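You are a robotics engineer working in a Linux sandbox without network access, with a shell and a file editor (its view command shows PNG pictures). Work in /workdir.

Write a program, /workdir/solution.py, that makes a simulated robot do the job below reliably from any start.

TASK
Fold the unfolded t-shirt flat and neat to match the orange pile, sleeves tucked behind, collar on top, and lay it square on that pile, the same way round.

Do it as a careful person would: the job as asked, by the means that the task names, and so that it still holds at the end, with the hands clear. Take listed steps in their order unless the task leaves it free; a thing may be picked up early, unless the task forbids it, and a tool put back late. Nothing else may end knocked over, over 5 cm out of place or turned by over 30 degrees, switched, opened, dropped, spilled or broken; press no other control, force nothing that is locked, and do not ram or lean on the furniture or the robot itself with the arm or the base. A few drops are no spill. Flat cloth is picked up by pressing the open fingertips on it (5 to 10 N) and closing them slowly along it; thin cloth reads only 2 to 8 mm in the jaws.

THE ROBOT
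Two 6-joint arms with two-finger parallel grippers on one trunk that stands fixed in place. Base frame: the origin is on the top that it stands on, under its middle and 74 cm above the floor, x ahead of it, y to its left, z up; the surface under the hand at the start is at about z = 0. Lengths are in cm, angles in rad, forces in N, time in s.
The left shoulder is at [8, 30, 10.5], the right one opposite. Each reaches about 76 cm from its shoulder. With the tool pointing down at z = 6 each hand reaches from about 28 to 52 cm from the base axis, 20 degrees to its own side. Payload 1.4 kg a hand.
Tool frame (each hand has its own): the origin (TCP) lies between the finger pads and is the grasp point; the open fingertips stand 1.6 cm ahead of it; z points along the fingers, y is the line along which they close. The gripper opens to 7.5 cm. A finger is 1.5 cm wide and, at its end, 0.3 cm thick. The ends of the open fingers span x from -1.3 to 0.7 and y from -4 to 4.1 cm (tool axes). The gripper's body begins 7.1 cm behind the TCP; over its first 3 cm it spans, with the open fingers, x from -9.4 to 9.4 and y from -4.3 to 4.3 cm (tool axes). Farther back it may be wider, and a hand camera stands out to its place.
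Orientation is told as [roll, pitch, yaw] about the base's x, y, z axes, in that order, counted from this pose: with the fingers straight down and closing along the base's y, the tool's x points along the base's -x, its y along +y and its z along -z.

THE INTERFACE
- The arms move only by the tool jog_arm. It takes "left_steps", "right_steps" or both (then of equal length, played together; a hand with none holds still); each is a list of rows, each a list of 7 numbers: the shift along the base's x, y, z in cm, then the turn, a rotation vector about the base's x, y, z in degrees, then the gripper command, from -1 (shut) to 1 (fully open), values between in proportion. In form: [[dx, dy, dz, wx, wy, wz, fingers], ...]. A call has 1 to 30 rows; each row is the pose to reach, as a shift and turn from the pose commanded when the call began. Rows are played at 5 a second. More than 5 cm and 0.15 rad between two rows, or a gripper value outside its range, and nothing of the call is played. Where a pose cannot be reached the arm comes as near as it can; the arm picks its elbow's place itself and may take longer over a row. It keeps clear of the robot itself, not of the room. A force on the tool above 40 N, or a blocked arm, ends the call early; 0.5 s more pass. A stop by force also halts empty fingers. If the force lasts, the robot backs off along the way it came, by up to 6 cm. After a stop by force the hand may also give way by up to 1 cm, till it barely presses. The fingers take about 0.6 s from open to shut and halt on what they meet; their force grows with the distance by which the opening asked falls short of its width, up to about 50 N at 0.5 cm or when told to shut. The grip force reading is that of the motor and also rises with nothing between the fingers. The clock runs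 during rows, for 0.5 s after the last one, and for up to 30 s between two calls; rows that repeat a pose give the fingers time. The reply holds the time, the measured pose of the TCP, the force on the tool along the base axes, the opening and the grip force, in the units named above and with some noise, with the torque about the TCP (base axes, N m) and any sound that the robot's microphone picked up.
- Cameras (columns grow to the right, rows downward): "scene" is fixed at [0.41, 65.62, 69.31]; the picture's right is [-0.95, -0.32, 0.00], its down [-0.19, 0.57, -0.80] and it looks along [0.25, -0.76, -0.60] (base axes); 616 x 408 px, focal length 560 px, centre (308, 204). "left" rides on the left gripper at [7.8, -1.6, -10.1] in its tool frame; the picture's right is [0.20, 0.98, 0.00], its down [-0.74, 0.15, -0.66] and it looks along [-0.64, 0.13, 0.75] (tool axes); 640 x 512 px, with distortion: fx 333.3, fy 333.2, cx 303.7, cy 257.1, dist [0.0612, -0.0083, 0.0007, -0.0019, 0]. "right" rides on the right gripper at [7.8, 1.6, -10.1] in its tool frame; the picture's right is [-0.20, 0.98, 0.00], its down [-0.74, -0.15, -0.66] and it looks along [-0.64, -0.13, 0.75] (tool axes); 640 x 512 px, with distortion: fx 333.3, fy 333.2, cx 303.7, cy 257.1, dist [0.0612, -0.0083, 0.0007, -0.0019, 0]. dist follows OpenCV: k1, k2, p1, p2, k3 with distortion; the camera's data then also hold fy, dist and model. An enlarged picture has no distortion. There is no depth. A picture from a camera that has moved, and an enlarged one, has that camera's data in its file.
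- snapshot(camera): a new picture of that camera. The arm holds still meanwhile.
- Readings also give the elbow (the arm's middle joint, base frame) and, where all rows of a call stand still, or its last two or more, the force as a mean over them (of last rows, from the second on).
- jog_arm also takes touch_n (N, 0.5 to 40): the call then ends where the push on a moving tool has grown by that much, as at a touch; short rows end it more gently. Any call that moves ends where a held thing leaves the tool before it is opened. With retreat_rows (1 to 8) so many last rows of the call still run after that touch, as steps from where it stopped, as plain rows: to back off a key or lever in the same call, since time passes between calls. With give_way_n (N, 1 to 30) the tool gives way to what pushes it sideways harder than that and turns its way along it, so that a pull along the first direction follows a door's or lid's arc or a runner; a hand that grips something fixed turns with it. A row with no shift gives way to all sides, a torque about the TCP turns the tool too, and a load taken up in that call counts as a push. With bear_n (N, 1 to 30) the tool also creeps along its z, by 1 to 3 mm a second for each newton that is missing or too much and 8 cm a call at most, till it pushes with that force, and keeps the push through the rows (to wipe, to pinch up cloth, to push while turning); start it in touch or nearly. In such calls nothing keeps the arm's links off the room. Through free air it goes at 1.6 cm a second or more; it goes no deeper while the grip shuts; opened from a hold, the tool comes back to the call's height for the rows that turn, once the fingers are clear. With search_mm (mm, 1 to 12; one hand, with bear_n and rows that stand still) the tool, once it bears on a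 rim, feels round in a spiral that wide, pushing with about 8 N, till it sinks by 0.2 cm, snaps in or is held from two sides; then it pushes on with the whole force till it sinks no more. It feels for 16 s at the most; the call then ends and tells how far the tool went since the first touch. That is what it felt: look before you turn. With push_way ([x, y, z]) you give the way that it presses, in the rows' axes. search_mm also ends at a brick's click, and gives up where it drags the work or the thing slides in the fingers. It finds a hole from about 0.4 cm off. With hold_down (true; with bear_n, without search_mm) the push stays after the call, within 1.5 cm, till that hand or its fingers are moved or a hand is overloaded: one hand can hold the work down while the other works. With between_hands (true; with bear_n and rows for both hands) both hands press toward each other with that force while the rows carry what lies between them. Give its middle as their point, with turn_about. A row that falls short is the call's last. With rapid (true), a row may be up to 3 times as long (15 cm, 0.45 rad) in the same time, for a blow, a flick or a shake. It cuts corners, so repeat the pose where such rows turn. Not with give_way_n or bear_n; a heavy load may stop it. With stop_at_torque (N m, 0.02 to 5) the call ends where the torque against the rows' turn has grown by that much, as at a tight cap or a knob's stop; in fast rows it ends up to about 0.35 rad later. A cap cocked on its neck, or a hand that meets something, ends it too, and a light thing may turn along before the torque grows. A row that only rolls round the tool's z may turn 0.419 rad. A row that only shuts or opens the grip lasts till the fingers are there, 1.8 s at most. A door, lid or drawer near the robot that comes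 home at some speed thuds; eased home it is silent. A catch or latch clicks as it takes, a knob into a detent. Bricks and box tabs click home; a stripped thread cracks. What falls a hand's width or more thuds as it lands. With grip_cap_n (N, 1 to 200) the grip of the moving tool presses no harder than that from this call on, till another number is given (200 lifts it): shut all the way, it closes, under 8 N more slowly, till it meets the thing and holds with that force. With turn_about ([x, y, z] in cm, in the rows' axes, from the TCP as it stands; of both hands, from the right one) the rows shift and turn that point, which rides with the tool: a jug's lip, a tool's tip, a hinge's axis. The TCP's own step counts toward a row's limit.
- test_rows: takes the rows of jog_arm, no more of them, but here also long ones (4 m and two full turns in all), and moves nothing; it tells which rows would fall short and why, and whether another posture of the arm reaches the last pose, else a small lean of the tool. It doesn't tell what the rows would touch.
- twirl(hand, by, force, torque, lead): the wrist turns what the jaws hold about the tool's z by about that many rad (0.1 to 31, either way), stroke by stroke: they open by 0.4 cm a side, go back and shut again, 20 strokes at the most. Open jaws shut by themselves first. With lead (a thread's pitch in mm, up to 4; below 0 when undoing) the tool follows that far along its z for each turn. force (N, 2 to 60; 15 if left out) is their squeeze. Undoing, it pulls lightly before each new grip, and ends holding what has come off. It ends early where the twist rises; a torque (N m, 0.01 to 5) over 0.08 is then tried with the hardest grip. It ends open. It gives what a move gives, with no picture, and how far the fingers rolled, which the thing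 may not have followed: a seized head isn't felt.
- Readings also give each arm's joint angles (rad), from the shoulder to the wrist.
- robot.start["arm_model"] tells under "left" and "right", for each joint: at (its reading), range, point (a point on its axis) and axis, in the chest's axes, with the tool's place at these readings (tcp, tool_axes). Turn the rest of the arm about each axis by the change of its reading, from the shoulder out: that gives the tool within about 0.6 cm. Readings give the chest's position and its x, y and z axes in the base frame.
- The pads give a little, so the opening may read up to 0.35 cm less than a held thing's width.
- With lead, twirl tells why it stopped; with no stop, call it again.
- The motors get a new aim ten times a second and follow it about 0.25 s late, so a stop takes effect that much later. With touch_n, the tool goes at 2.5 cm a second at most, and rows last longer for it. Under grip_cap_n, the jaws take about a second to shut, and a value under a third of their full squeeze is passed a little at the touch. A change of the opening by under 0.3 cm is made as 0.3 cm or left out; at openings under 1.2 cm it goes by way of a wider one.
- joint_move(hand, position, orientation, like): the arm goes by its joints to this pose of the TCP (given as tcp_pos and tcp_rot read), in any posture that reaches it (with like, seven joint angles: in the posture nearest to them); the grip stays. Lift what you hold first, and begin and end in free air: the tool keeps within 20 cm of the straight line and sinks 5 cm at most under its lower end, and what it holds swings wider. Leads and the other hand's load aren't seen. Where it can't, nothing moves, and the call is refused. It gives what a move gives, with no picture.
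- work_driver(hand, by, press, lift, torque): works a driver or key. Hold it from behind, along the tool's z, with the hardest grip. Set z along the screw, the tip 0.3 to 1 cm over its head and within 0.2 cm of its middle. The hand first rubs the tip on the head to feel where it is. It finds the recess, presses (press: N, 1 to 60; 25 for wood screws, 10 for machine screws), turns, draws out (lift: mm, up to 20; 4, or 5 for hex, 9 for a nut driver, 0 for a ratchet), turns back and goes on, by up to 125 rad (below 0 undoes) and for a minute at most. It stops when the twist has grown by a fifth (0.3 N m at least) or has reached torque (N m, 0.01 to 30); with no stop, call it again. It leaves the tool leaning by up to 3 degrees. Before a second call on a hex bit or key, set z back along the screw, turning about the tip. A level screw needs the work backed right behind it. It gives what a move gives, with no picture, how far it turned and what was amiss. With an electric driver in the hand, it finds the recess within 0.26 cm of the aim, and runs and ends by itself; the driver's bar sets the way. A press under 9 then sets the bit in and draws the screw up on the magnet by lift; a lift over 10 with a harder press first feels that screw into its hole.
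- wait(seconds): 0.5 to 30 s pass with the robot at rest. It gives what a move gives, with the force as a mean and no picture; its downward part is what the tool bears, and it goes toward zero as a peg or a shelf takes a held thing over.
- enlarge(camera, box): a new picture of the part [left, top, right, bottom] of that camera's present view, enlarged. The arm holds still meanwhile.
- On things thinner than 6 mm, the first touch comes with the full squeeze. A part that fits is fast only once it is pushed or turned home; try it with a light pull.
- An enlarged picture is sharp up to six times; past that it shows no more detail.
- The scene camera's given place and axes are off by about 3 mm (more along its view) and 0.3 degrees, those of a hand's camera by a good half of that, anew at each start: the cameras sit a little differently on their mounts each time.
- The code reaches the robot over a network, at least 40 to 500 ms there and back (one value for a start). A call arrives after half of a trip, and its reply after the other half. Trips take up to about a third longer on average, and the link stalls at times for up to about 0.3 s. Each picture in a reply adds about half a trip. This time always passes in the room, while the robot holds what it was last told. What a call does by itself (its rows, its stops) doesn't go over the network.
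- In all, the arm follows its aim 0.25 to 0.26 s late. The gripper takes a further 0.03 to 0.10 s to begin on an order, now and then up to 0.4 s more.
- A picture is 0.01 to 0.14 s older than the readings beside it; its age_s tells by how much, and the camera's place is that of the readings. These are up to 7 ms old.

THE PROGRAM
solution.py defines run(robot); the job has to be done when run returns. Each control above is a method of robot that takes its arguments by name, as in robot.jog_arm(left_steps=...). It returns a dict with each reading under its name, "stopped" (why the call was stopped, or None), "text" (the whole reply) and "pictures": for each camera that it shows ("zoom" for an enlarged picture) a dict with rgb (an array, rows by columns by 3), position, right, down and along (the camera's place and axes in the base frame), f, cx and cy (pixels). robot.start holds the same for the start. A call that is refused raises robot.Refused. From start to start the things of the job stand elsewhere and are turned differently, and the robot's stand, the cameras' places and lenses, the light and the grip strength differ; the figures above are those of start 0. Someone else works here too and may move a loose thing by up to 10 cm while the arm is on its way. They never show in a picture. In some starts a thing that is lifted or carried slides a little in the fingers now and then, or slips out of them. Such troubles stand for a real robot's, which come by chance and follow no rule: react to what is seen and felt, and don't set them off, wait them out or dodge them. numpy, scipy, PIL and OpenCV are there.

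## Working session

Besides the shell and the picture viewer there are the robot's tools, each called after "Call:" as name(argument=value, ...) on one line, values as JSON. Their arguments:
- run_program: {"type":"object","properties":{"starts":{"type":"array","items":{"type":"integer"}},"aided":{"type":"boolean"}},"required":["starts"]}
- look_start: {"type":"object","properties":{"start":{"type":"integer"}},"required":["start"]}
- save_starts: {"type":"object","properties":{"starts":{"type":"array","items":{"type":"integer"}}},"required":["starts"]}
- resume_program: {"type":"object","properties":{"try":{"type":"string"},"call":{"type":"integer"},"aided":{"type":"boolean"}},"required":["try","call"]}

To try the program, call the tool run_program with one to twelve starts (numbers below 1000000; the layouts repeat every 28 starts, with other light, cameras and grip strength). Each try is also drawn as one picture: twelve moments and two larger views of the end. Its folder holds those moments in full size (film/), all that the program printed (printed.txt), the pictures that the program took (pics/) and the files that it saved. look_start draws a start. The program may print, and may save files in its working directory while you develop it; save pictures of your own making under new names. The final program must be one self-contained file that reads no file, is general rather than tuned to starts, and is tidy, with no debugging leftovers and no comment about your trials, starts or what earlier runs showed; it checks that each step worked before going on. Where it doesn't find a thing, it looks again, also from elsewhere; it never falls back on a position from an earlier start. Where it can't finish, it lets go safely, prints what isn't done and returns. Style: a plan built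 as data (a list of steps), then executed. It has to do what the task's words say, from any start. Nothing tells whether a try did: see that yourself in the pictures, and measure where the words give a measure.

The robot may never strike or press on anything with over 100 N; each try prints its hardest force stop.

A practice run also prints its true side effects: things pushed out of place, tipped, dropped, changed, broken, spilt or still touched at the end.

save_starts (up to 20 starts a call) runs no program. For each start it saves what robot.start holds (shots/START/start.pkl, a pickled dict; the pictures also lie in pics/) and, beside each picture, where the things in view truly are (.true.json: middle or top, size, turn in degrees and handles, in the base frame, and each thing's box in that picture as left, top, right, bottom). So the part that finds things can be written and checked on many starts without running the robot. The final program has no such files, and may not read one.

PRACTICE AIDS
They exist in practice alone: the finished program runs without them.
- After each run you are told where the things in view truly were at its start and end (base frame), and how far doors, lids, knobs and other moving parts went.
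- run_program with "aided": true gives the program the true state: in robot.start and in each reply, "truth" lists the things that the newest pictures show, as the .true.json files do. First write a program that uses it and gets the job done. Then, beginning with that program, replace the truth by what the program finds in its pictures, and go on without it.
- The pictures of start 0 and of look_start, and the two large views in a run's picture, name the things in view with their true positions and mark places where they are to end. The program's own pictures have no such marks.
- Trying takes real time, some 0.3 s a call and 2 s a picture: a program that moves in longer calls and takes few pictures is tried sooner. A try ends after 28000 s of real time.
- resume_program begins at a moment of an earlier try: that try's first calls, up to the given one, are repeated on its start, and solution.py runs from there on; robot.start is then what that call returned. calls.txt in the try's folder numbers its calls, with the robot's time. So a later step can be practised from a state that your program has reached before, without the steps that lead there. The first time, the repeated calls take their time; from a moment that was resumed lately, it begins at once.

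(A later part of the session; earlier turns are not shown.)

Call:
run_program(starts=[150,151,152,154,155,157,158,159,160,163,164,168], aided=true)

```text
start 150: the program ran to its end; ended at 1372 s after 433 calls; force stops 0; side effects: none; picture: runs/059_start150/film.png
truly, at the start (base frame, cm): orange t-shirt middle [18.8, -2.4, 3.9], its own corners (two of the hem, then the upper outer ends) [[19.4, 3.1, 0.5], [20.7, -3.4, 0.6], [23.0, -10.0, 0.5], [13.0, 3.1, 0.5]], the middle of its top edge [20.7, -7.6, 4.5], 17% lying open; red napkin middle [43.3, -31.1, 2.0], its own corners [[35.5, -36.4, 2.3], [51.3, -37.0, 0.7], [51.2, -24.7, 0.5], [35.8, -24.8, 1.0]], 24% lying open; napkin tub middle [43.3, -24.5, 3.0], turned -90.0 degrees; green napkin middle [43.4, -17.8, 2.0], its own corners [[36.3, -26.6, 0.6], [50.9, -25.8, 0.6], [51.2, -12.2, 0.7], [35.4, -12.8, 0.5]], 27% lying open; laundry tub middle [19.2, -2.2, 3.5], turned -75.0 degrees
truly, at the end (base frame, cm): orange t-shirt middle [40.7, 29.2, 0.8], its own corners (two of the hem, then the upper outer ends) [[56.7, 43.6, 0.2], [62.1, 16.1, 0.2], [28.2, 7.3, 1.2], [34.8, 48.2, 0.3]], the middle of its top edge [34.1, 26.9, 0.2], 73% lying open; red napkin middle [43.3, -31.1, 2.0], its own corners [[35.5, -36.4, 2.3], [51.3, -37.0, 0.7], [51.2, -24.7, 0.5], [35.8, -24.8, 1.0]], 24% lying open; napkin tub middle [43.3, -24.5, 3.0], turned -90.0 degrees; green napkin middle [43.4, -17.8, 2.0], its own corners [[36.3, -26.6, 0.6], [50.9, -25.8, 0.6], [51.2, -12.2, 0.7], [35.4, -12.8, 0.5]], 27% lying open; laundry tub middle [19.2, -2.2, 3.5], turned -75.0 degrees
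494 s, check that it lies square on the pile: the shirt on the pile is wrong in its size and place
666 s, spread it by its ends: the shirt lies face up
759 s, spread it by its ends: the shirt did not fall open
1069 s, check that it is neat: the folded shirt is wrong in its size and print
1174 s, spread it by its ends: the shirt lies face up
1368 s, lay it flat, face down: the shirt does not lie open and face down
cut

start 151: the program ran to its end; ended at 1253 s after 409 calls; force stops 0; side effects: none; picture: runs/059_start151/film.png
truly, at the start (base frame, cm): orange t-shirt middle [18.5, -4.9, 3.9], its own corners (two of the hem, then the upper outer ends) [[20.1, 0.4, 0.5], [20.2, -6.2, 0.6], [21.3, -13.0, 0.5], [13.8, 1.6, 0.5]], the middle of its top edge [19.6, -10.2, 4.5], 17% lying open; red napkin middle [43.3, -31.1, 2.0], its own corners [[35.5, -36.4, 2.3], [51.3, -37.0, 0.7], [51.2, -24.7, 0.5], [35.8, -24.8, 1.0]], 24% lying open; napkin tub middle [43.3, -24.5, 3.0], turned -90.0 degrees; green napkin middle [43.4, -17.8, 2.0], its own corners [[36.3, -26.6, 0.6], [50.9, -25.8, 0.6], [51.2, -12.2, 0.7], [35.4, -12.8, 0.5]], 27% lying open; laundry tub middle [19.0, -4.7, 3.5], turned -85.0 degrees
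truly, at the end (base frame, cm): orange t-shirt middle [39.1, 29.4, 1.3], its own corners (two of the hem, then the upper outer ends) [[39.3, 23.5, 1.8], [46.0, 6.4, 0.2], [35.4, 15.2, 0.4], [40.5, 54.9, 1.8]], the middle of its top edge [28.9, 33.0, 0.5], 46% lying open; red napkin middle [43.3, -31.1, 2.0], its own corners [[35.5, -36.4, 2.3], [51.3, -37.0, 0.7], [51.2, -24.7, 0.5], [35.8, -24.8, 1.0]], 24% lying open; napkin tub middle [43.3, -24.5, 3.0], turned -90.0 degrees; green napkin middle [43.4, -17.8, 2.0], its own corners [[36.3, -26.6, 0.6], [50.9, -25.8, 0.6], [51.2, -12.2, 0.7], [35.4, -12.8, 0.5]], 27% lying open; laundry tub middle [19.0, -4.7, 3.5], turned -85.0 degrees; folded orange t-shirt middle [19.2, 73.4, 3.1], turned -88.0 degrees
291 s, spread it by its ends: the hem lies over a shoulder
374 s, spread it by its ends: the pinch caught nothing
548 s, lay it flat, face down: the shirt does not lie open and face down
678 s, spread it by its ends: the shirt lies face up
771 s, spread it by its ends: the hem lies over a shoulder
927 s, lay it flat, face down: the shirt does not lie open and face down
1004 s, draw it out: a move was stopped: stopped in row 3 (left hand): the held thing left the tool; the commanded pose is now the measured one
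1104 s, spread it by its ends: the shirt did not fall open
1202 s, spread it by its ends: the shirt lies face up
cut

start 152: the program ran to its end; ended at 860 s after 279 calls; force stops 0; side effects: none; picture: runs/059_start152/film.png
truly, at the start (base frame, cm): orange t-shirt middle [19.9, -4.1, 3.9], its own corners (two of the hem, then the upper outer ends) [[23.1, 0.4, 0.5], [21.2, -5.8, 0.6], [20.2, -12.7, 0.5], [17.4, 3.4, 0.5]], the middle of its top edge [19.3, -9.6, 4.5], 17% lying open; red napkin middle [43.3, -31.1, 2.0], its own corners [[35.5, -36.4, 2.3], [51.3, -37.0, 0.7], [51.2, -24.7, 0.5], [35.8, -24.8, 1.0]], 24% lying open; napkin tub middle [43.3, -24.5, 3.0], turned -90.0 degrees; green napkin middle [43.4, -17.8, 2.0], its own corners [[36.3, -26.6, 0.6], [50.9, -25.8, 0.6], [51.2, -12.2, 0.7], [35.4, -12.8, 0.5]], 27% lying open; laundry tub middle [20.5, -4.1, 3.5], turned -103.0 degrees
truly, at the end (base frame, cm): orange t-shirt middle [17.0, 67.9, 5.5], its own corners (two of the hem, then the upper outer ends) [[23.2, 69.6, 5.1], [24.0, 66.8, 5.1], [18.6, 66.0, 5.7], [19.3, 63.8, 5.7]], the middle of its top edge [29.3, 66.7, 4.3], 27% lying open; red napkin middle [43.3, -31.1, 2.0], its own corners [[35.5, -36.4, 2.3], [51.3, -37.0, 0.7], [51.2, -24.7, 0.5], [35.8, -24.8, 1.0]], 24% lying open; napkin tub middle [43.3, -24.5, 3.0], turned -90.0 degrees; green napkin middle [43.4, -17.8, 2.0], its own corners [[36.3, -26.6, 0.6], [50.9, -25.8, 0.6], [51.2, -12.2, 0.7], [35.4, -12.8, 0.5]], 27% lying open; laundry tub middle [20.5, -4.1, 3.5], turned -103.0 degrees; folded orange t-shirt middle [18.7, 69.0, 3.1], turned -89.0 degrees
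352 s, lay it flat, face down: the shirt does not lie open and face down
520 s, lay it flat, face down: the shirt does not lie open and face down
The shirt lies on the pile of 20.8 by 17.4 cm. It overhangs by 0.9 cm and leaves 0.0 cm bare at most.

start 154: the program ran to its end; ended at 952 s after 300 calls; force stops 0; side effects: none; picture: runs/059_start154/film.png
truly, at the start (base frame, cm): orange t-shirt middle [19.9, -7.7, 3.9], its own corners (two of the hem, then the upper outer ends) [[20.8, -2.3, 0.5], [21.8, -8.7, 0.6], [23.8, -15.4, 0.5], [14.4, -1.9, 0.5]], the middle of its top edge [21.7, -12.9, 4.5], 17% lying open; red napkin middle [43.3, -31.1, 2.0], its own corners [[35.5, -36.4, 2.3], [51.3, -37.0, 0.7], [51.2, -24.7, 0.5], [35.8, -24.8, 1.0]], 24% lying open; napkin tub middle [43.3, -24.5, 3.0], turned -90.0 degrees; green napkin middle [43.4, -17.8, 2.0], its own corners [[36.3, -26.6, 0.6], [50.9, -25.8, 0.6], [51.2, -12.2, 0.7], [35.4, -12.8, 0.5]], 27% lying open; laundry tub middle [20.4, -7.5, 3.5], turned -78.0 degrees
truly, at the end (base frame, cm): orange t-shirt middle [16.9, 69.4, 5.5], its own corners (two of the hem, then the upper outer ends) [[23.1, 68.0, 4.7], [24.0, 67.9, 5.5], [20.0, 73.0, 5.0], [18.7, 69.5, 6.0]], the middle of its top edge [28.3, 70.1, 4.3], 26% lying open; red napkin middle [43.3, -31.1, 2.0], its own corners [[35.5, -36.4, 2.3], [51.3, -37.0, 0.7], [51.2, -24.7, 0.5], [35.8, -24.8, 1.0]], 24% lying open; napkin tub middle [43.3, -24.5, 3.0], turned -90.0 degrees; green napkin middle [43.4, -17.8, 2.0], its own corners [[36.3, -26.6, 0.6], [50.9, -25.8, 0.6], [51.2, -12.2, 0.7], [35.4, -12.8, 0.5]], 27% lying open; laundry tub middle [20.4, -7.5, 3.5], turned -78.0 degrees; folded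 orange t-shirt middle [18.3, 70.5, 3.1], turned -90.0 degrees
296 s, spread it by its ends: the hem lies over a shoulder
444 s, spread it by its ends: the shirt did not fall open
598 s, spread it by its ends: the shirt lies face up
The shirt lies on the pile of 21.0 by 17.0 cm. It overhangs by 0.4 cm and leaves 0.2 cm bare at most.

start 155: the program ran to its end; ended at 1273 s after 412 calls; force stops 0; side effects: none; picture: runs/059_start155/film.png
truly, at the start (base frame, cm): orange t-shirt middle [21.8, -26.8, 3.9], its own corners (two of the hem, then the upper outer ends) [[23.5, -21.6, 0.5], [23.6, -28.1, 0.6], [24.6, -35.0, 0.5], [17.2, -20.4, 0.5]], the middle of its top edge [22.9, -32.2, 4.5], 17% lying open; green napkin middle [43.4, -37.8, 2.0], its own corners [[36.3, -46.6, 0.6], [50.9, -45.8, 0.6], [51.2, -32.2, 0.7], [35.4, -32.8, 0.5]], 27% lying open; napkin tub middle [43.3, -44.5, 3.0], turned -90.0 degrees; laundry tub middle [22.3, -26.7, 3.5], turned -86.0 degrees; red napkin middle [43.3, -51.1, 2.0], its own corners [[35.5, -56.4, 2.3], [51.3, -57.0, 0.7], [51.2, -44.7, 0.5], [35.8, -44.8, 1.0]], 24% lying open; towel tub middle [43.3, 67.5, 3.0], turned -90.0 degrees; blue tea towel middle [43.7, 67.7, 2.0], its own corners [[51.2, 58.5, 1.2], [47.4, 78.1, 0.5], [35.8, 77.5, 2.2], [35.4, 58.4, 4.4]], 25% lying open
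truly, at the end (base frame, cm): orange t-shirt middle [47.9, 21.7, 0.9], its own corners (two of the hem, then the upper outer ends) [[56.3, 43.7, 0.4], [35.6, 23.3, 0.4], [51.9, -4.2, 1.0], [36.9, 36.3, 0.4]], the middle of its top edge [36.6, 11.8, 0.6], 53% lying open; green napkin middle [43.4, -37.8, 2.0], its own corners [[36.3, -46.6, 0.6], [50.9, -45.8, 0.6], [51.2, -32.2, 0.7], [35.4, -32.8, 0.5]], 27% lying open; laundry tub middle [22.3, -26.7, 3.5], turned -86.0 degrees; napkin tub middle [43.3, -44.5, 3.0], turned -90.0 degrees; red napkin middle [43.3, -51.1, 2.0], its own corners [[35.5, -56.4, 2.3], [51.3, -57.0, 0.7], [51.2, -44.7, 0.5], [35.8, -44.8, 1.0]], 24% lying open
261 s, spread it by its ends: the shirt did not fall open
461 s, spread it by its ends: the shirt did not fall open
600 s, spread it by its ends: the shirt lies face up
733 s, spread it by its ends: the shirt did not fall open
876 s, lay it flat, face down: the shirt does not lie open and face down
1035 s, lay it flat, face down: the shirt does not lie open and face down
1118 s, spread it by its ends: the shirt lies face up
1269 s, spread it by its ends: the shirt did not fall open
cut

start 157: the program ran to its end; ended at 973 s after 343 calls; force stops 0; side effects: none; picture: runs/059_start157/film.png
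truly, at the start (base frame, cm): orange t-shirt middle [22.4, -13.2, 3.9], its own corners (two of the hem, then the upper outer ends) [[25.1, -8.3, 0.5], [23.8, -14.8, 0.6], [23.5, -21.7, 0.5], [19.1, -5.9, 0.5]], the middle of its top edge [22.4, -18.6, 4.5], 17% lying open; green napkin middle [43.4, -27.8, 2.0], its own corners [[36.3, -36.6, 0.6], [50.9, -35.8, 0.6], [51.2, -22.2, 0.7], [35.4, -22.8, 0.5]], 27% lying open; napkin tub middle [43.3, -34.5, 3.0], turned -90.0 degrees; red napkin middle [43.3, -41.1, 2.0], its own corners [[35.5, -46.4, 2.3], [51.3, -47.0, 0.7], [51.2, -34.7, 0.5], [35.8, -34.8, 1.0]], 24% lying open; laundry tub middle [22.9, -13.1, 3.5], turned -97.0 degrees; folded orange t-shirt middle [21.8, 50.8, 3.1], turned -64.0 degrees; folded orange t-shirt middle [22.5, 51.4, 1.0], turned -67.0 degrees
truly, at the end (base frame, cm): orange t-shirt middle [18.8, 51.3, 5.5], its own corners (two of the hem, then the upper outer ends) [[23.5, 55.3, 5.0], [24.6, 52.4, 5.0], [20.8, 54.7, 5.0], [20.5, 47.5, 5.5]], the middle of its top edge [29.6, 56.6, 4.3], 28% lying open; napkin tub middle [43.3, -34.5, 3.0], turned -90.0 degrees; red napkin middle [43.3, -41.1, 2.0], its own corners [[35.5, -46.4, 2.3], [51.3, -47.0, 0.7], [51.2, -34.7, 0.5], [35.8, -34.8, 1.0]], 24% lying open; green napkin middle [43.4, -27.8, 2.0], its own corners [[36.3, -36.6, 0.6], [50.9, -35.8, 0.6], [51.2, -22.2, 0.7], [35.4, -22.8, 0.5]], 27% lying open; folded orange t-shirt middle [19.5, 51.2, 3.1], turned -64.0 degrees; folded orange t-shirt middle [22.1, 51.5, 1.0], turned -67.0 degrees; laundry tub middle [22.9, -13.1, 3.5], turned -97.0 degrees
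278 s, spread it by its ends: the shirt did not fall open
607 s, check that it lies square on the pile: the shirt on the pile is wrong in its place
The shirt lies on the pile of 22.8 by 18.2 cm. It overhangs by 0.9 cm and leaves 1.0 cm bare at most.

start 158: the program ran to its end; ended at 1392 s after 458 calls; force stops 0; side effects: none; picture: runs/059_start158/film.png
truly, at the start (base frame, cm): orange t-shirt middle [21.9, -25.2, 3.9], its own corners (two of the hem, then the upper outer ends) [[23.2, -19.9, 0.5], [23.7, -26.4, 0.6], [25.1, -33.2, 0.5], [16.9, -19.1, 0.5]], the middle of its top edge [23.3, -30.5, 4.5], 17% lying open; green napkin middle [43.4, -37.8, 2.0], its own corners [[36.3, -46.6, 0.6], [50.9, -45.8, 0.6], [51.2, -32.2, 0.7], [35.4, -32.8, 0.5]], 27% lying open; napkin tub middle [43.3, -44.5, 3.0], turned -90.0 degrees; folded orange t-shirt middle [27.1, 41.3, 3.1], turned -90.0 degrees; folded orange t-shirt middle [28.1, 41.6, 1.0], turned -93.0 degrees; laundry tub middle [22.4, -25.1, 3.5], turned -82.0 degrees; red napkin middle [43.3, -51.1, 2.0], its own corners [[35.5, -56.4, 2.3], [51.3, -57.0, 0.7], [51.2, -44.7, 0.5], [35.8, -44.8, 1.0]], 24% lying open; towel tub middle [43.3, 67.5, 3.0], turned -90.0 degrees; blue tea towel middle [43.7, 67.7, 2.0], its own corners [[51.2, 58.5, 1.2], [47.4, 78.1, 0.5], [35.8, 77.5, 2.2], [35.4, 58.4, 4.4]], 25% lying open
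truly, at the end (base frame, cm): orange t-shirt middle [27.5, 41.1, 5.4], its own corners (two of the hem, then the upper outer ends) [[32.6, 44.5, 4.7], [33.9, 42.1, 5.1], [30.5, 46.5, 5.1], [30.1, 35.7, 6.2]], the middle of its top edge [39.4, 39.5, 2.5], 27% lying open; green napkin middle [43.4, -37.8, 2.0], its own corners [[36.3, -46.6, 0.6], [50.9, -45.8, 0.6], [51.2, -32.2, 0.7], [35.4, -32.8, 0.5]], 27% lying open; laundry tub middle [22.4, -25.1, 3.5], turned -82.0 degrees; folded orange t-shirt middle [26.4, 41.8, 3.1], turned -89.0 degrees; napkin tub middle [43.3, -44.5, 3.0], turned -90.0 degrees; folded orange t-shirt middle [28.1, 41.6, 1.0], turned -92.0 degrees; red napkin middle [43.3, -51.1, 2.0], its own corners [[35.5, -56.4, 2.3], [51.3, -57.0, 0.7], [51.2, -44.7, 0.5], [35.8, -44.8, 1.0]], 24% lying open; blue tea towel middle [43.7, 67.7, 2.0], its own corners [[51.2, 58.5, 1.2], [47.4, 78.1, 0.5], [35.8, 77.5, 2.2], [35.4, 58.4, 4.4]], 25% lying open; towel tub middle [43.3, 67.5, 3.0], turned -90.0 degrees
268 s, spread it by its ends: the shirt did not fall open
352 s, spread it by its ends: an end of the shirt does not lie clear on the table
444 s, spread it by its ends: the shirt lies face up
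596 s, spread it by its ends: the shirt did not fall open
687 s, spread it by its ends: the shirt did not fall open
862 s, spread it by its ends: the shirt lies face up
908 s, spread it by its ends: an end of the shirt does not lie clear on the table
1028 s, spread it by its ends: the shirt lies face up
The shirt lies on the pile of 21.0 by 17.8 cm. It overhangs by 1.7 cm and leaves 1.6 cm bare at most.

start 159: the program ran to its end; ended at 547 s after 190 calls; force stops 0; side effects: none; picture: runs/059_start159/film.png
truly, at the start (base frame, cm): orange t-shirt middle [21.2, -3.1, 3.9], its own corners (two of the hem, then the upper outer ends) [[24.0, 1.7, 0.5], [22.6, -4.8, 0.6], [22.1, -11.7, 0.5], [18.1, 4.2, 0.5]], the middle of its top edge [21.1, -8.6, 4.5], 17% lying open; red napkin middle [43.3, -31.1, 2.0], its own corners [[35.5, -36.4, 2.3], [51.3, -37.0, 0.7], [51.2, -24.7, 0.5], [35.8, -24.8, 1.0]], 24% lying open; napkin tub middle [43.3, -24.5, 3.0], turned -90.0 degrees; green napkin middle [43.4, -17.8, 2.0], its own corners [[36.3, -26.6, 0.6], [50.9, -25.8, 0.6], [51.2, -12.2, 0.7], [35.4, -12.8, 0.5]], 27% lying open; laundry tub middle [21.7, -3.1, 3.5], turned -98.0 degrees
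truly, at the end (base frame, cm): orange t-shirt middle [17.4, 71.7, 5.4], its own corners (two of the hem, then the upper outer ends) [[26.3, 74.1, 4.7], [26.1, 70.2, 5.1], [12.6, 66.4, 5.1], [19.5, 69.5, 6.0]], the middle of its top edge [28.7, 72.6, 4.6], 27% lying open; red napkin middle [43.3, -31.1, 2.0], its own corners [[35.5, -36.4, 2.3], [51.3, -37.0, 0.7], [51.2, -24.7, 0.5], [35.8, -24.8, 1.0]], 24% lying open; napkin tub middle [43.3, -24.5, 3.0], turned -90.0 degrees; green napkin middle [43.4, -17.8, 2.0], its own corners [[36.3, -26.6, 0.6], [50.9, -25.8, 0.6], [51.2, -12.2, 0.7], [35.4, -12.8, 0.5]], 27% lying open; laundry tub middle [21.7, -3.1, 3.5], turned -98.0 degrees; folded orange t-shirt middle [18.1, 73.0, 3.1], turned -89.0 degrees
The shirt lies on the pile of 21.0 by 17.2 cm. It overhangs by 1.7 cm and leaves 1.2 cm bare at most.

start 160: the program ran to its end; ended at 1262 s after 420 calls; force stops 0; side effects: none; picture: runs/059_start160/film.png
truly, at the start (base frame, cm): orange t-shirt middle [19.2, -4.3, 3.9], its own corners (two of the hem, then the upper outer ends) [[22.7, 0.0, 0.5], [20.4, -6.1, 0.6], [18.8, -12.9, 0.5], [17.3, 3.4, 0.5]], the middle of its top edge [18.2, -9.7, 4.5], 17% lying open; red napkin middle [43.3, -31.1, 2.0], its own corners [[35.5, -36.4, 2.3], [51.3, -37.0, 0.7], [51.2, -24.7, 0.5], [35.8, -24.8, 1.0]], 24% lying open; napkin tub middle [43.3, -24.5, 3.0], turned -90.0 degrees; green napkin middle [43.4, -17.8, 2.0], its own corners [[36.3, -26.6, 0.6], [50.9, -25.8, 0.6], [51.2, -12.2, 0.7], [35.4, -12.8, 0.5]], 27% lying open; laundry tub middle [19.8, -4.3, 3.5], turned -107.0 degrees
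truly, at the end (base frame, cm): orange t-shirt middle [46.8, 37.2, 1.3], its own corners (two of the hem, then the upper outer ends) [[40.1, 27.4, 0.6], [61.2, 14.6, 1.3], [40.8, 26.0, 0.1], [42.0, 57.6, 1.5]], the middle of its top edge [42.5, 47.1, 0.8], 44% lying open; red napkin middle [43.3, -31.1, 2.0], its own corners [[35.5, -36.4, 2.3], [51.3, -37.0, 0.7], [51.2, -24.7, 0.5], [35.8, -24.8, 1.0]], 24% lying open; napkin tub middle [43.3, -24.5, 3.0], turned -90.0 degrees; green napkin middle [43.4, -17.8, 2.0], its own corners [[36.3, -26.6, 0.6], [50.9, -25.8, 0.6], [51.2, -12.2, 0.7], [35.4, -12.8, 0.5]], 27% lying open; laundry tub middle [19.8, -4.3, 3.5], turned -107.0 degrees
228 s, spread it by its ends: an end of the shirt does not lie clear on the table
322 s, spread it by its ends: the shirt did not fall open
413 s, spread it by its ends: the shirt did not fall open
753 s, check that it is neat: the folded shirt is wrong in its size and print
935 s, spread it by its ends: the shirt lies face up
1067 s, spread it by its ends: the hem lies over a shoulder
1204 s, spread it by its ends: the shirt did not fall open
cut

start 163: the program ran to its end; ended at 688 s after 223 calls; force stops 0; side effects: none; picture: runs/059_start163/film.png
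truly, at the start (base frame, cm): orange t-shirt middle [20.7, -1.1, 3.9], its own corners (two of the hem, then the upper outer ends) [[21.6, 4.3, 0.5], [22.7, -2.1, 0.6], [24.7, -8.8, 0.5], [15.1, 4.5, 0.5]], the middle of its top edge [22.6, -6.3, 4.5], 17% lying open; red napkin middle [43.3, -31.1, 2.0], its own corners [[35.5, -36.4, 2.3], [51.3, -37.0, 0.7], [51.2, -24.7, 0.5], [35.8, -24.8, 1.0]], 24% lying open; napkin tub middle [43.3, -24.5, 3.0], turned -90.0 degrees; green napkin middle [43.4, -17.8, 2.0], its own corners [[36.3, -26.6, 0.6], [50.9, -25.8, 0.6], [51.2, -12.2, 0.7], [35.4, -12.8, 0.5]], 27% lying open; laundry tub middle [21.2, -0.9, 3.5], turned -77.0 degrees
truly, at the end (base frame, cm): orange t-shirt middle [19.7, 60.2, 5.6], its own corners (two of the hem, then the upper outer ends) [[23.9, 64.2, 5.0], [25.7, 61.5, 5.3], [21.2, 64.7, 5.0], [22.3, 58.3, 6.4]], the middle of its top edge [30.2, 66.4, 4.3], 27% lying open; red napkin middle [43.3, -31.1, 2.0], its own corners [[35.5, -36.4, 2.3], [51.3, -37.0, 0.7], [51.2, -24.7, 0.5], [35.8, -24.8, 1.0]], 24% lying open; napkin tub middle [43.3, -24.5, 3.0], turned -90.0 degrees; green napkin middle [43.4, -17.8, 2.0], its own corners [[36.3, -26.6, 0.6], [50.9, -25.8, 0.6], [51.2, -12.2, 0.7], [35.4, -12.8, 0.5]], 27% lying open; folded orange t-shirt middle [20.6, 60.2, 3.1], turned -59.0 degrees; laundry tub middle [21.2, -0.9, 3.5], turned -77.0 degrees; folded orange t-shirt middle [21.3, 60.6, 1.0], turned -62.0 degrees
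332 s, lay it flat, face down: the shirt does not lie open and face down
The shirt lies on the pile of 21.0 by 18.0 cm. It overhangs by 1.7 cm and leaves 0.9 cm bare at most.

start 164: the program ran to its end; ended at 1317 s after 420 calls; force stops 0; side effects: none; picture: runs/059_start164/film.png
truly, at the start (base frame, cm): orange t-shirt middle [21.0, -25.3, 3.9], its own corners (two of the hem, then the upper outer ends) [[22.6, -20.0, 0.5], [22.8, -26.6, 0.6], [23.9, -33.5, 0.5], [16.2, -19.0, 0.5]], the middle of its top edge [22.2, -30.7, 4.5], 17% lying open; green napkin middle [43.4, -37.8, 2.0], its own corners [[36.3, -46.6, 0.6], [50.9, -45.8, 0.6], [51.2, -32.2, 0.7], [35.4, -32.8, 0.5]], 27% lying open; napkin tub middle [43.3, -44.5, 3.0], turned -90.0 degrees; laundry tub middle [21.5, -25.2, 3.5], turned -84.0 degrees; red napkin middle [43.3, -51.1, 2.0], its own corners [[35.5, -56.4, 2.3], [51.3, -57.0, 0.7], [51.2, -44.7, 0.5], [35.8, -44.8, 1.0]], 24% lying open; folded orange t-shirt middle [19.0, 53.4, 3.1], turned -91.0 degrees; folded orange t-shirt middle [20.0, 53.6, 1.0], turned -93.0 degrees; towel tub middle [43.3, 67.5, 3.0], turned -90.0 degrees; blue tea towel middle [43.7, 67.7, 2.0], its own corners [[51.2, 58.5, 1.2], [47.4, 78.1, 0.5], [35.8, 77.5, 2.2], [35.4, 58.4, 4.4]], 25% lying open
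truly, at the end (base frame, cm): orange t-shirt middle [18.3, 52.2, 5.5], its own corners (two of the hem, then the upper outer ends) [[26.3, 54.9, 5.9], [24.2, 53.6, 5.8], [16.4, 44.9, 4.0], [20.9, 49.5, 6.5]], the middle of its top edge [28.7, 50.2, 3.9], 26% lying open; green napkin middle [43.4, -37.8, 2.0], its own corners [[36.3, -46.6, 0.6], [50.9, -45.8, 0.6], [51.2, -32.2, 0.7], [35.4, -32.8, 0.5]], 27% lying open; laundry tub middle [21.5, -25.2, 3.5], turned -84.0 degrees; napkin tub middle [43.3, -44.5, 3.0], turned -90.0 degrees; red napkin middle [43.3, -51.1, 2.0], its own corners [[35.5, -56.4, 2.3], [51.3, -57.0, 0.7], [51.2, -44.7, 0.5], [35.8, -44.8, 1.0]], 24% lying open; folded orange t-shirt middle [16.4, 56.1, 3.1], turned -94.0 degrees; folded orange t-shirt middle [19.5, 54.0, 1.0], turned -94.0 degrees
299 s, lay it flat, face down: the shirt does not lie open and face down
472 s, spread it by its ends: the shirt did not fall open
702 s, spread it by its ends: the hem lies over a shoulder
789 s, spread it by its ends: the hem lies over a shoulder
965 s, lay it flat, face down: the shirt does not lie open and face down
1312 s, check that it lies square on the pile: the shirt on the pile is wrong in its size and place
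cut

start 168: the program ran to its end; ended at 1613 s after 478 calls; force stops 0; side effects: none; picture: runs/059_start168/film.png
truly, at the start (base frame, cm): orange t-shirt middle [20.2, 0.0, 3.9], its own corners (two of the hem, then the upper outer ends) [[22.7, 4.9, 0.5], [21.7, -1.6, 0.6], [21.6, -8.6, 0.5], [16.6, 7.1, 0.5]], the middle of its top edge [20.4, -5.5, 4.5], 17% lying open; red napkin middle [43.3, -31.1, 2.0], its own corners [[35.5, -36.4, 2.3], [51.3, -37.0, 0.7], [51.2, -24.7, 0.5], [35.8, -24.8, 1.0]], 24% lying open; napkin tub middle [43.3, -24.5, 3.0], turned -90.0 degrees; green napkin middle [43.4, -17.8, 2.0], its own corners [[36.3, -26.6, 0.6], [50.9, -25.8, 0.6], [51.2, -12.2, 0.7], [35.4, -12.8, 0.5]], 27% lying open; laundry tub middle [20.7, 0.0, 3.5], turned -95.0 degrees
truly, at the end (base frame, cm): orange t-shirt middle [37.8, 33.1, 0.9], its own corners (two of the hem, then the upper outer ends) [[57.8, 27.1, 2.7], [56.2, 24.9, 2.5], [30.6, 32.0, 2.9], [29.3, 33.2, 1.4]], the middle of its top edge [19.4, 39.9, 0.2], 49% lying open; red napkin middle [43.3, -31.1, 2.0], its own corners [[35.5, -36.4, 2.3], [51.3, -37.0, 0.7], [51.2, -24.7, 0.5], [35.8, -24.8, 1.0]], 24% lying open; napkin tub middle [43.3, -24.5, 3.0], turned -90.0 degrees; green napkin middle [43.4, -17.8, 2.0], its own corners [[36.3, -26.6, 0.6], [50.9, -25.8, 0.6], [51.2, -12.2, 0.7], [35.4, -12.8, 0.5]], 27% lying open; laundry tub middle [20.7, 0.0, 3.5], turned -95.0 degrees
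532 s, check that it is neat: the folded shirt is wrong in its size and shape and print
692 s, spread it by its ends: the shirt did not fall open
1068 s, fold it in half: a move fell short
1178 s, spread it by its ends: the shirt did not fall open
1601 s, fold it in half: a move was stopped: stopped in row 4 (right hand): the held thing left the tool; the commanded pose is now the measured one
cut
```

```bash
cd /workdir && wc -l src/*.py
```

```text
  140 src/a_kin.py
  269 src/b_arms.py
  250 src/c_view.py
  197 src/d_table.py
   97 src/e_shirt.py
  326 src/f_job.py
   52 src/g_plan.py
   90 src/x_dev.py
 1421 total
```

```bash
cd /workdir && cat src/g_plan.py && cat /tmp/e7.py && cat src/x_dev.py
```

```text
# ------------------------------------------------------------------------------------------------ the plan

Step = namedtuple("Step", "name action arguments back_to remedy", defaults=((), "draw it out", None))

PLAN = [
    Step("survey the table", Job.survey, back_to="survey the table"),
    Step("take the shirt out of the tub", Job.take_out, back_to="take the shirt out of the tub", remedy=Job.take_back),
    Step("draw it out", Job.draw_out, back_to="take the shirt out of the tub", remedy=Job.take_back),
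    Step("spread it by its ends", Job.spread),
    Step("lay it flat, face down", Job.lay_flat),
    Step("fold the left side in", Job.fold_hem, (1,)),
    Step("fold the left sleeve in", Job.fold_sleeve, (1, False)),
    Step("fold the right side in", Job.fold_hem, (-1,)),
    Step("fold the right sleeve in", Job.fold_sleeve, (-1, True)),
    Step("check that the sides are straight", Job.check_strip),
    Step("fold it in half", Job.fold_in_half),
    Step("find the pile", Job.find_pile, back_to="find the pile"),
    Step("check that it is neat", Job.check_pack),
    Step("lay it on the pile", Job.stack, remedy=Job.take_back),
    Step("check that it lies square on the pile", Job.check_stack, remedy=Job.take_back),
]
MOST_SETBACKS, LATEST = 25, 3600.0


def attempt(job, name, action, *arguments):
    """Does one action. If it fails, tells why and lets go of what the hands hold."""
    try:
        action(job, *arguments)
        return True
    except (Trouble, job.arms.robot.Refused, ValueError, IndexError) as trouble:
        print(f"{job.arms.last['time']:.0f} s, {name}: {trouble}")
        job.arms.release()
        return False


def run(robot):
    job, names = Job(robot), [step.name for step in PLAN]
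    index = setbacks = 0
    while index < len(PLAN):
        step = PLAN[index]
        if attempt(job, step.name, step.action, *step.arguments):
            index += 1
            continue
        setbacks += 1
        if setbacks > MOST_SETBACKS or job.arms.last["time"] > LATEST:
            print("Not done:", "; ".join(names[index:]))
            return
        if step.remedy:
            attempt(job, "take it back", step.remedy)
        index = names.index(step.back_to)
_req=Job.require
def require(self,good,passable,trouble):
    if STEP[0]!='check_strip' or not passable: return _req(self,good,passable,trouble)
    if not good: log('   WOULD REJECT',trouble)
Job.require=require
CUT=1250
class Cut(Exception): pass
_att2=attempt
def attempt(job,name,action,*a):
    if job.arms.last['time']>CUT and action.__name__ in('take_out','draw_out','spread','take_back'): raise Cut()
    return _att2(job,name,action,*a)
_run=run
def run(robot):
    try: _run(robot)
    except Cut: print('cut')

import time, pickle, traceback
def log(*a):
    with open('log.txt','a') as f: print(*a,file=f)
_jog=Arms.jog
def jog(self,rows,**o):
    t=time.time();t0=self.last['time'];aim={h:np.array(self.last[h+'_tcp_pos'])+r[-1][:3] for h,r in rows.items()}
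    _jog(self,rows,**o)
    for h in rows: log(f"t={self.last['time']} real {time.time()-t:.0f}/{self.last['time']-t0:.1f}",h[0],'tip',self.tip(h).round(1),'err',(self.last[h+'_tcp_pos']-aim[h]).round(1),'q',self.joints(h).round(2),'F',self.last[h+'_force'],'gap',self.last[h+'_finger_gap'],self.last[h+'_grip_force'])
    extra=[l for l in self.last['text'].split('\n') if not l.startswith(('left_','right_','time','chest','left joints','right joints','hardest','stops so'))]
    if extra: log('   >>',extra)
Arms.jog=jog
L_,R_=HANDS
A=lambda *v:np.array(v,float)
TRUTH={};NV=[0]
_snap=Table.snapshot
def snapshot(self,h):
    rb=self.arms.robot
    class W:
        def snapshot(s,camera):
            r=rb.snapshot(camera=camera)
            for t in r.get('truth',[]): TRUTH[t['name']]=t
            return r
    self.arms.robot=W()
    try: p=_snap(self,h)
    finally: self.arms.robot=rb
    if self.grain: log('   align',(p.arm.pose(p.q,p.error)[0]-p.arm.pose(p.q)[0]).round(1),'eye',p.eye.round(0))
    return p
Table.snapshot=snapshot
def keep(tag,view,mask,frame=None,box=None):
    NV[0]+=1;t=TRUTH.get('orange t-shirt',{})
    log('   KEEP',NV[0],tag,{k:t.get(k) for k in ('own_corners','neck','lies_open','top_z')})
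    pickle.dump(dict(tag=tag,rgb=cv2.imencode('.png',np.uint8(view.rgb.clip(0,255)))[1],mask=np.packbits(mask),print=np.packbits(view.print),truth=dict(TRUTH),lines=([(frame.outside(PATTERN),(0,255,255))] if frame else [])+([(box.corners()[[0,1,2,3,0]],(0,255,255))] if box else [])),open(f'view{NV[0]:02d}.pkl','wb'))
_mr=Table.map_room
def map_room(self,*m): self._maps=m;_mr(self,*m)
Table.map_room=map_room
def save_state(j):
    T=j.table;pickle.dump(dict(err={h:j.arms.arm[h].error for h in HANDS},grain=(T.grain.total.astype(np.float16),T.grain.count.astype(np.uint8)),maps=[np.packbits(m) for m in T._maps],walls=j.arms.walls,pile=(T.pile.middle,T.pile.heading,T.pile.size)),open('state.pkl','wb'))
def resumed(robot,state):
    import base64,zlib
    if isinstance(state,dict): state=state[min(state,key=lambda t:abs(t-robot.start.get('time',0)))]
    d=pickle.loads(zlib.decompress(base64.b85decode(state)))
    j=Job(robot);a=j.arms;T=j.table;a.last=robot.wait(seconds=0.5)
    a.gap={h:(0 if a.last[h+'_finger_gap']<1.2 else a.last[h+'_finger_gap']) for h in HANDS}
    for h in HANDS: a.arm[h].error=np.array(d['err'][h])
    G=T.grain=Grain([]);G.count=np.frombuffer(d['known'],np.uint8).reshape(MAP_SHAPE).astype(np.float32);G.total=np.frombuffer(d['mean'],np.int8).reshape(MAP_SHAPE).astype(np.float32)/200;G.mean,G.known=G.total.copy(),G.count.copy()
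    T.pile=Box(*d['pile']);T.map_room(*[np.frombuffer(d.get(k,d['free']),np.uint8).reshape(MAP_SHAPE)>0 for k in ('free','above')])
    return j
def zoom(a,box=(290,0,470,170)): a.robot.enlarge(camera='scene',box=list(box))
_cal=calibrate
def calibrate(arms,scenes,pictures):
    out=[]
    for p in scenes+pictures:
        d=dict(p.data);d['png']=cv2.imencode('.png',d.pop('rgb'))[1];k=p.arm.h if p.arm else 'scene';out.append(dict(kind=k,pic=d,q={k:p.q}))
    pickle.dump(out,open('survey.pkl','wb'))
    return _cal(arms,scenes,pictures)
STEP=['']
_look=Job.look
def look(self,z=0.6,near=None):
    s=_look(self,z,near);keep(STEP[0],s.view,s.mask,s.frame)
    log('   fit',s.frame.middle.round(1),round(s.frame.heading),*[np.round(x,2) for x in (s.neck,s.shoulders,s.sleeves,s.sides,s.hem)],'up',s.face_up,'open',s.is_open,round(area(s.mask)))
    if STEP[0] in('fold_sleeve','fold_hem','lay_flat') and s.is_open|(STEP[0]!='lay_flat'): 
        try: log('   spans',np.array([s.span(l) for l in (6,12.5,14.5,20,26,32,38.5)]).T.round(1).tolist())
        except Trouble: pass
    return s
Job.look=look
_hem=Job.hem_ahead
def hem_ahead(self,strip):
    r=_hem(self,strip);log('   hem',r);return r
Job.hem_ahead=hem_ahead
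_fs=Table.find_stack
def find_stack(self,guess,height,apart_from=None):
    v,m=_fs(self,guess,height,apart_from);b=Box.around(m,guess.heading);pr=v.print&m
    if STEP[0]!='find_pile': keep(STEP[0],v,m,box=self.pile if STEP[0]=='check_stack' else b)
    log('   stack',b.middle.round(1),round(b.heading),b.size.round(1),'fill',round(area(m&b.cells())/b.size.prod(),2),'print',round(area(pr)),pr.any() and b.inside(GRID[pr].mean(0)).round(1),'rel',self.pile.inside(b.middle).round(1));return v,m
Table.find_stack=find_stack
_att=attempt
def attempt(job,name,action,*a):
    STEP[0]=action.__name__;log('STEP',STEP[0],a,job.arms.last['time'])
    def act(job,*a):
        try: action(job,*a)
        except Exception as e: log('TROUBLE',STEP[0],repr(e),'line',[f.name for f in traceback.extract_tb(e.__traceback__)][2:]);raise
    r=_att(job,name,act,*a)
    if r and STEP[0]=='survey': save_state(job)
    return r
def steps(j,first,last=None):
    N=[s.action.__name__ for s in PLAN]
    for s in PLAN[N.index(first):(len(N)-N[::-1].index(last) if last else None)]:
        if not attempt(j,s.name,s.action,*s.arguments): return False
    return True
```

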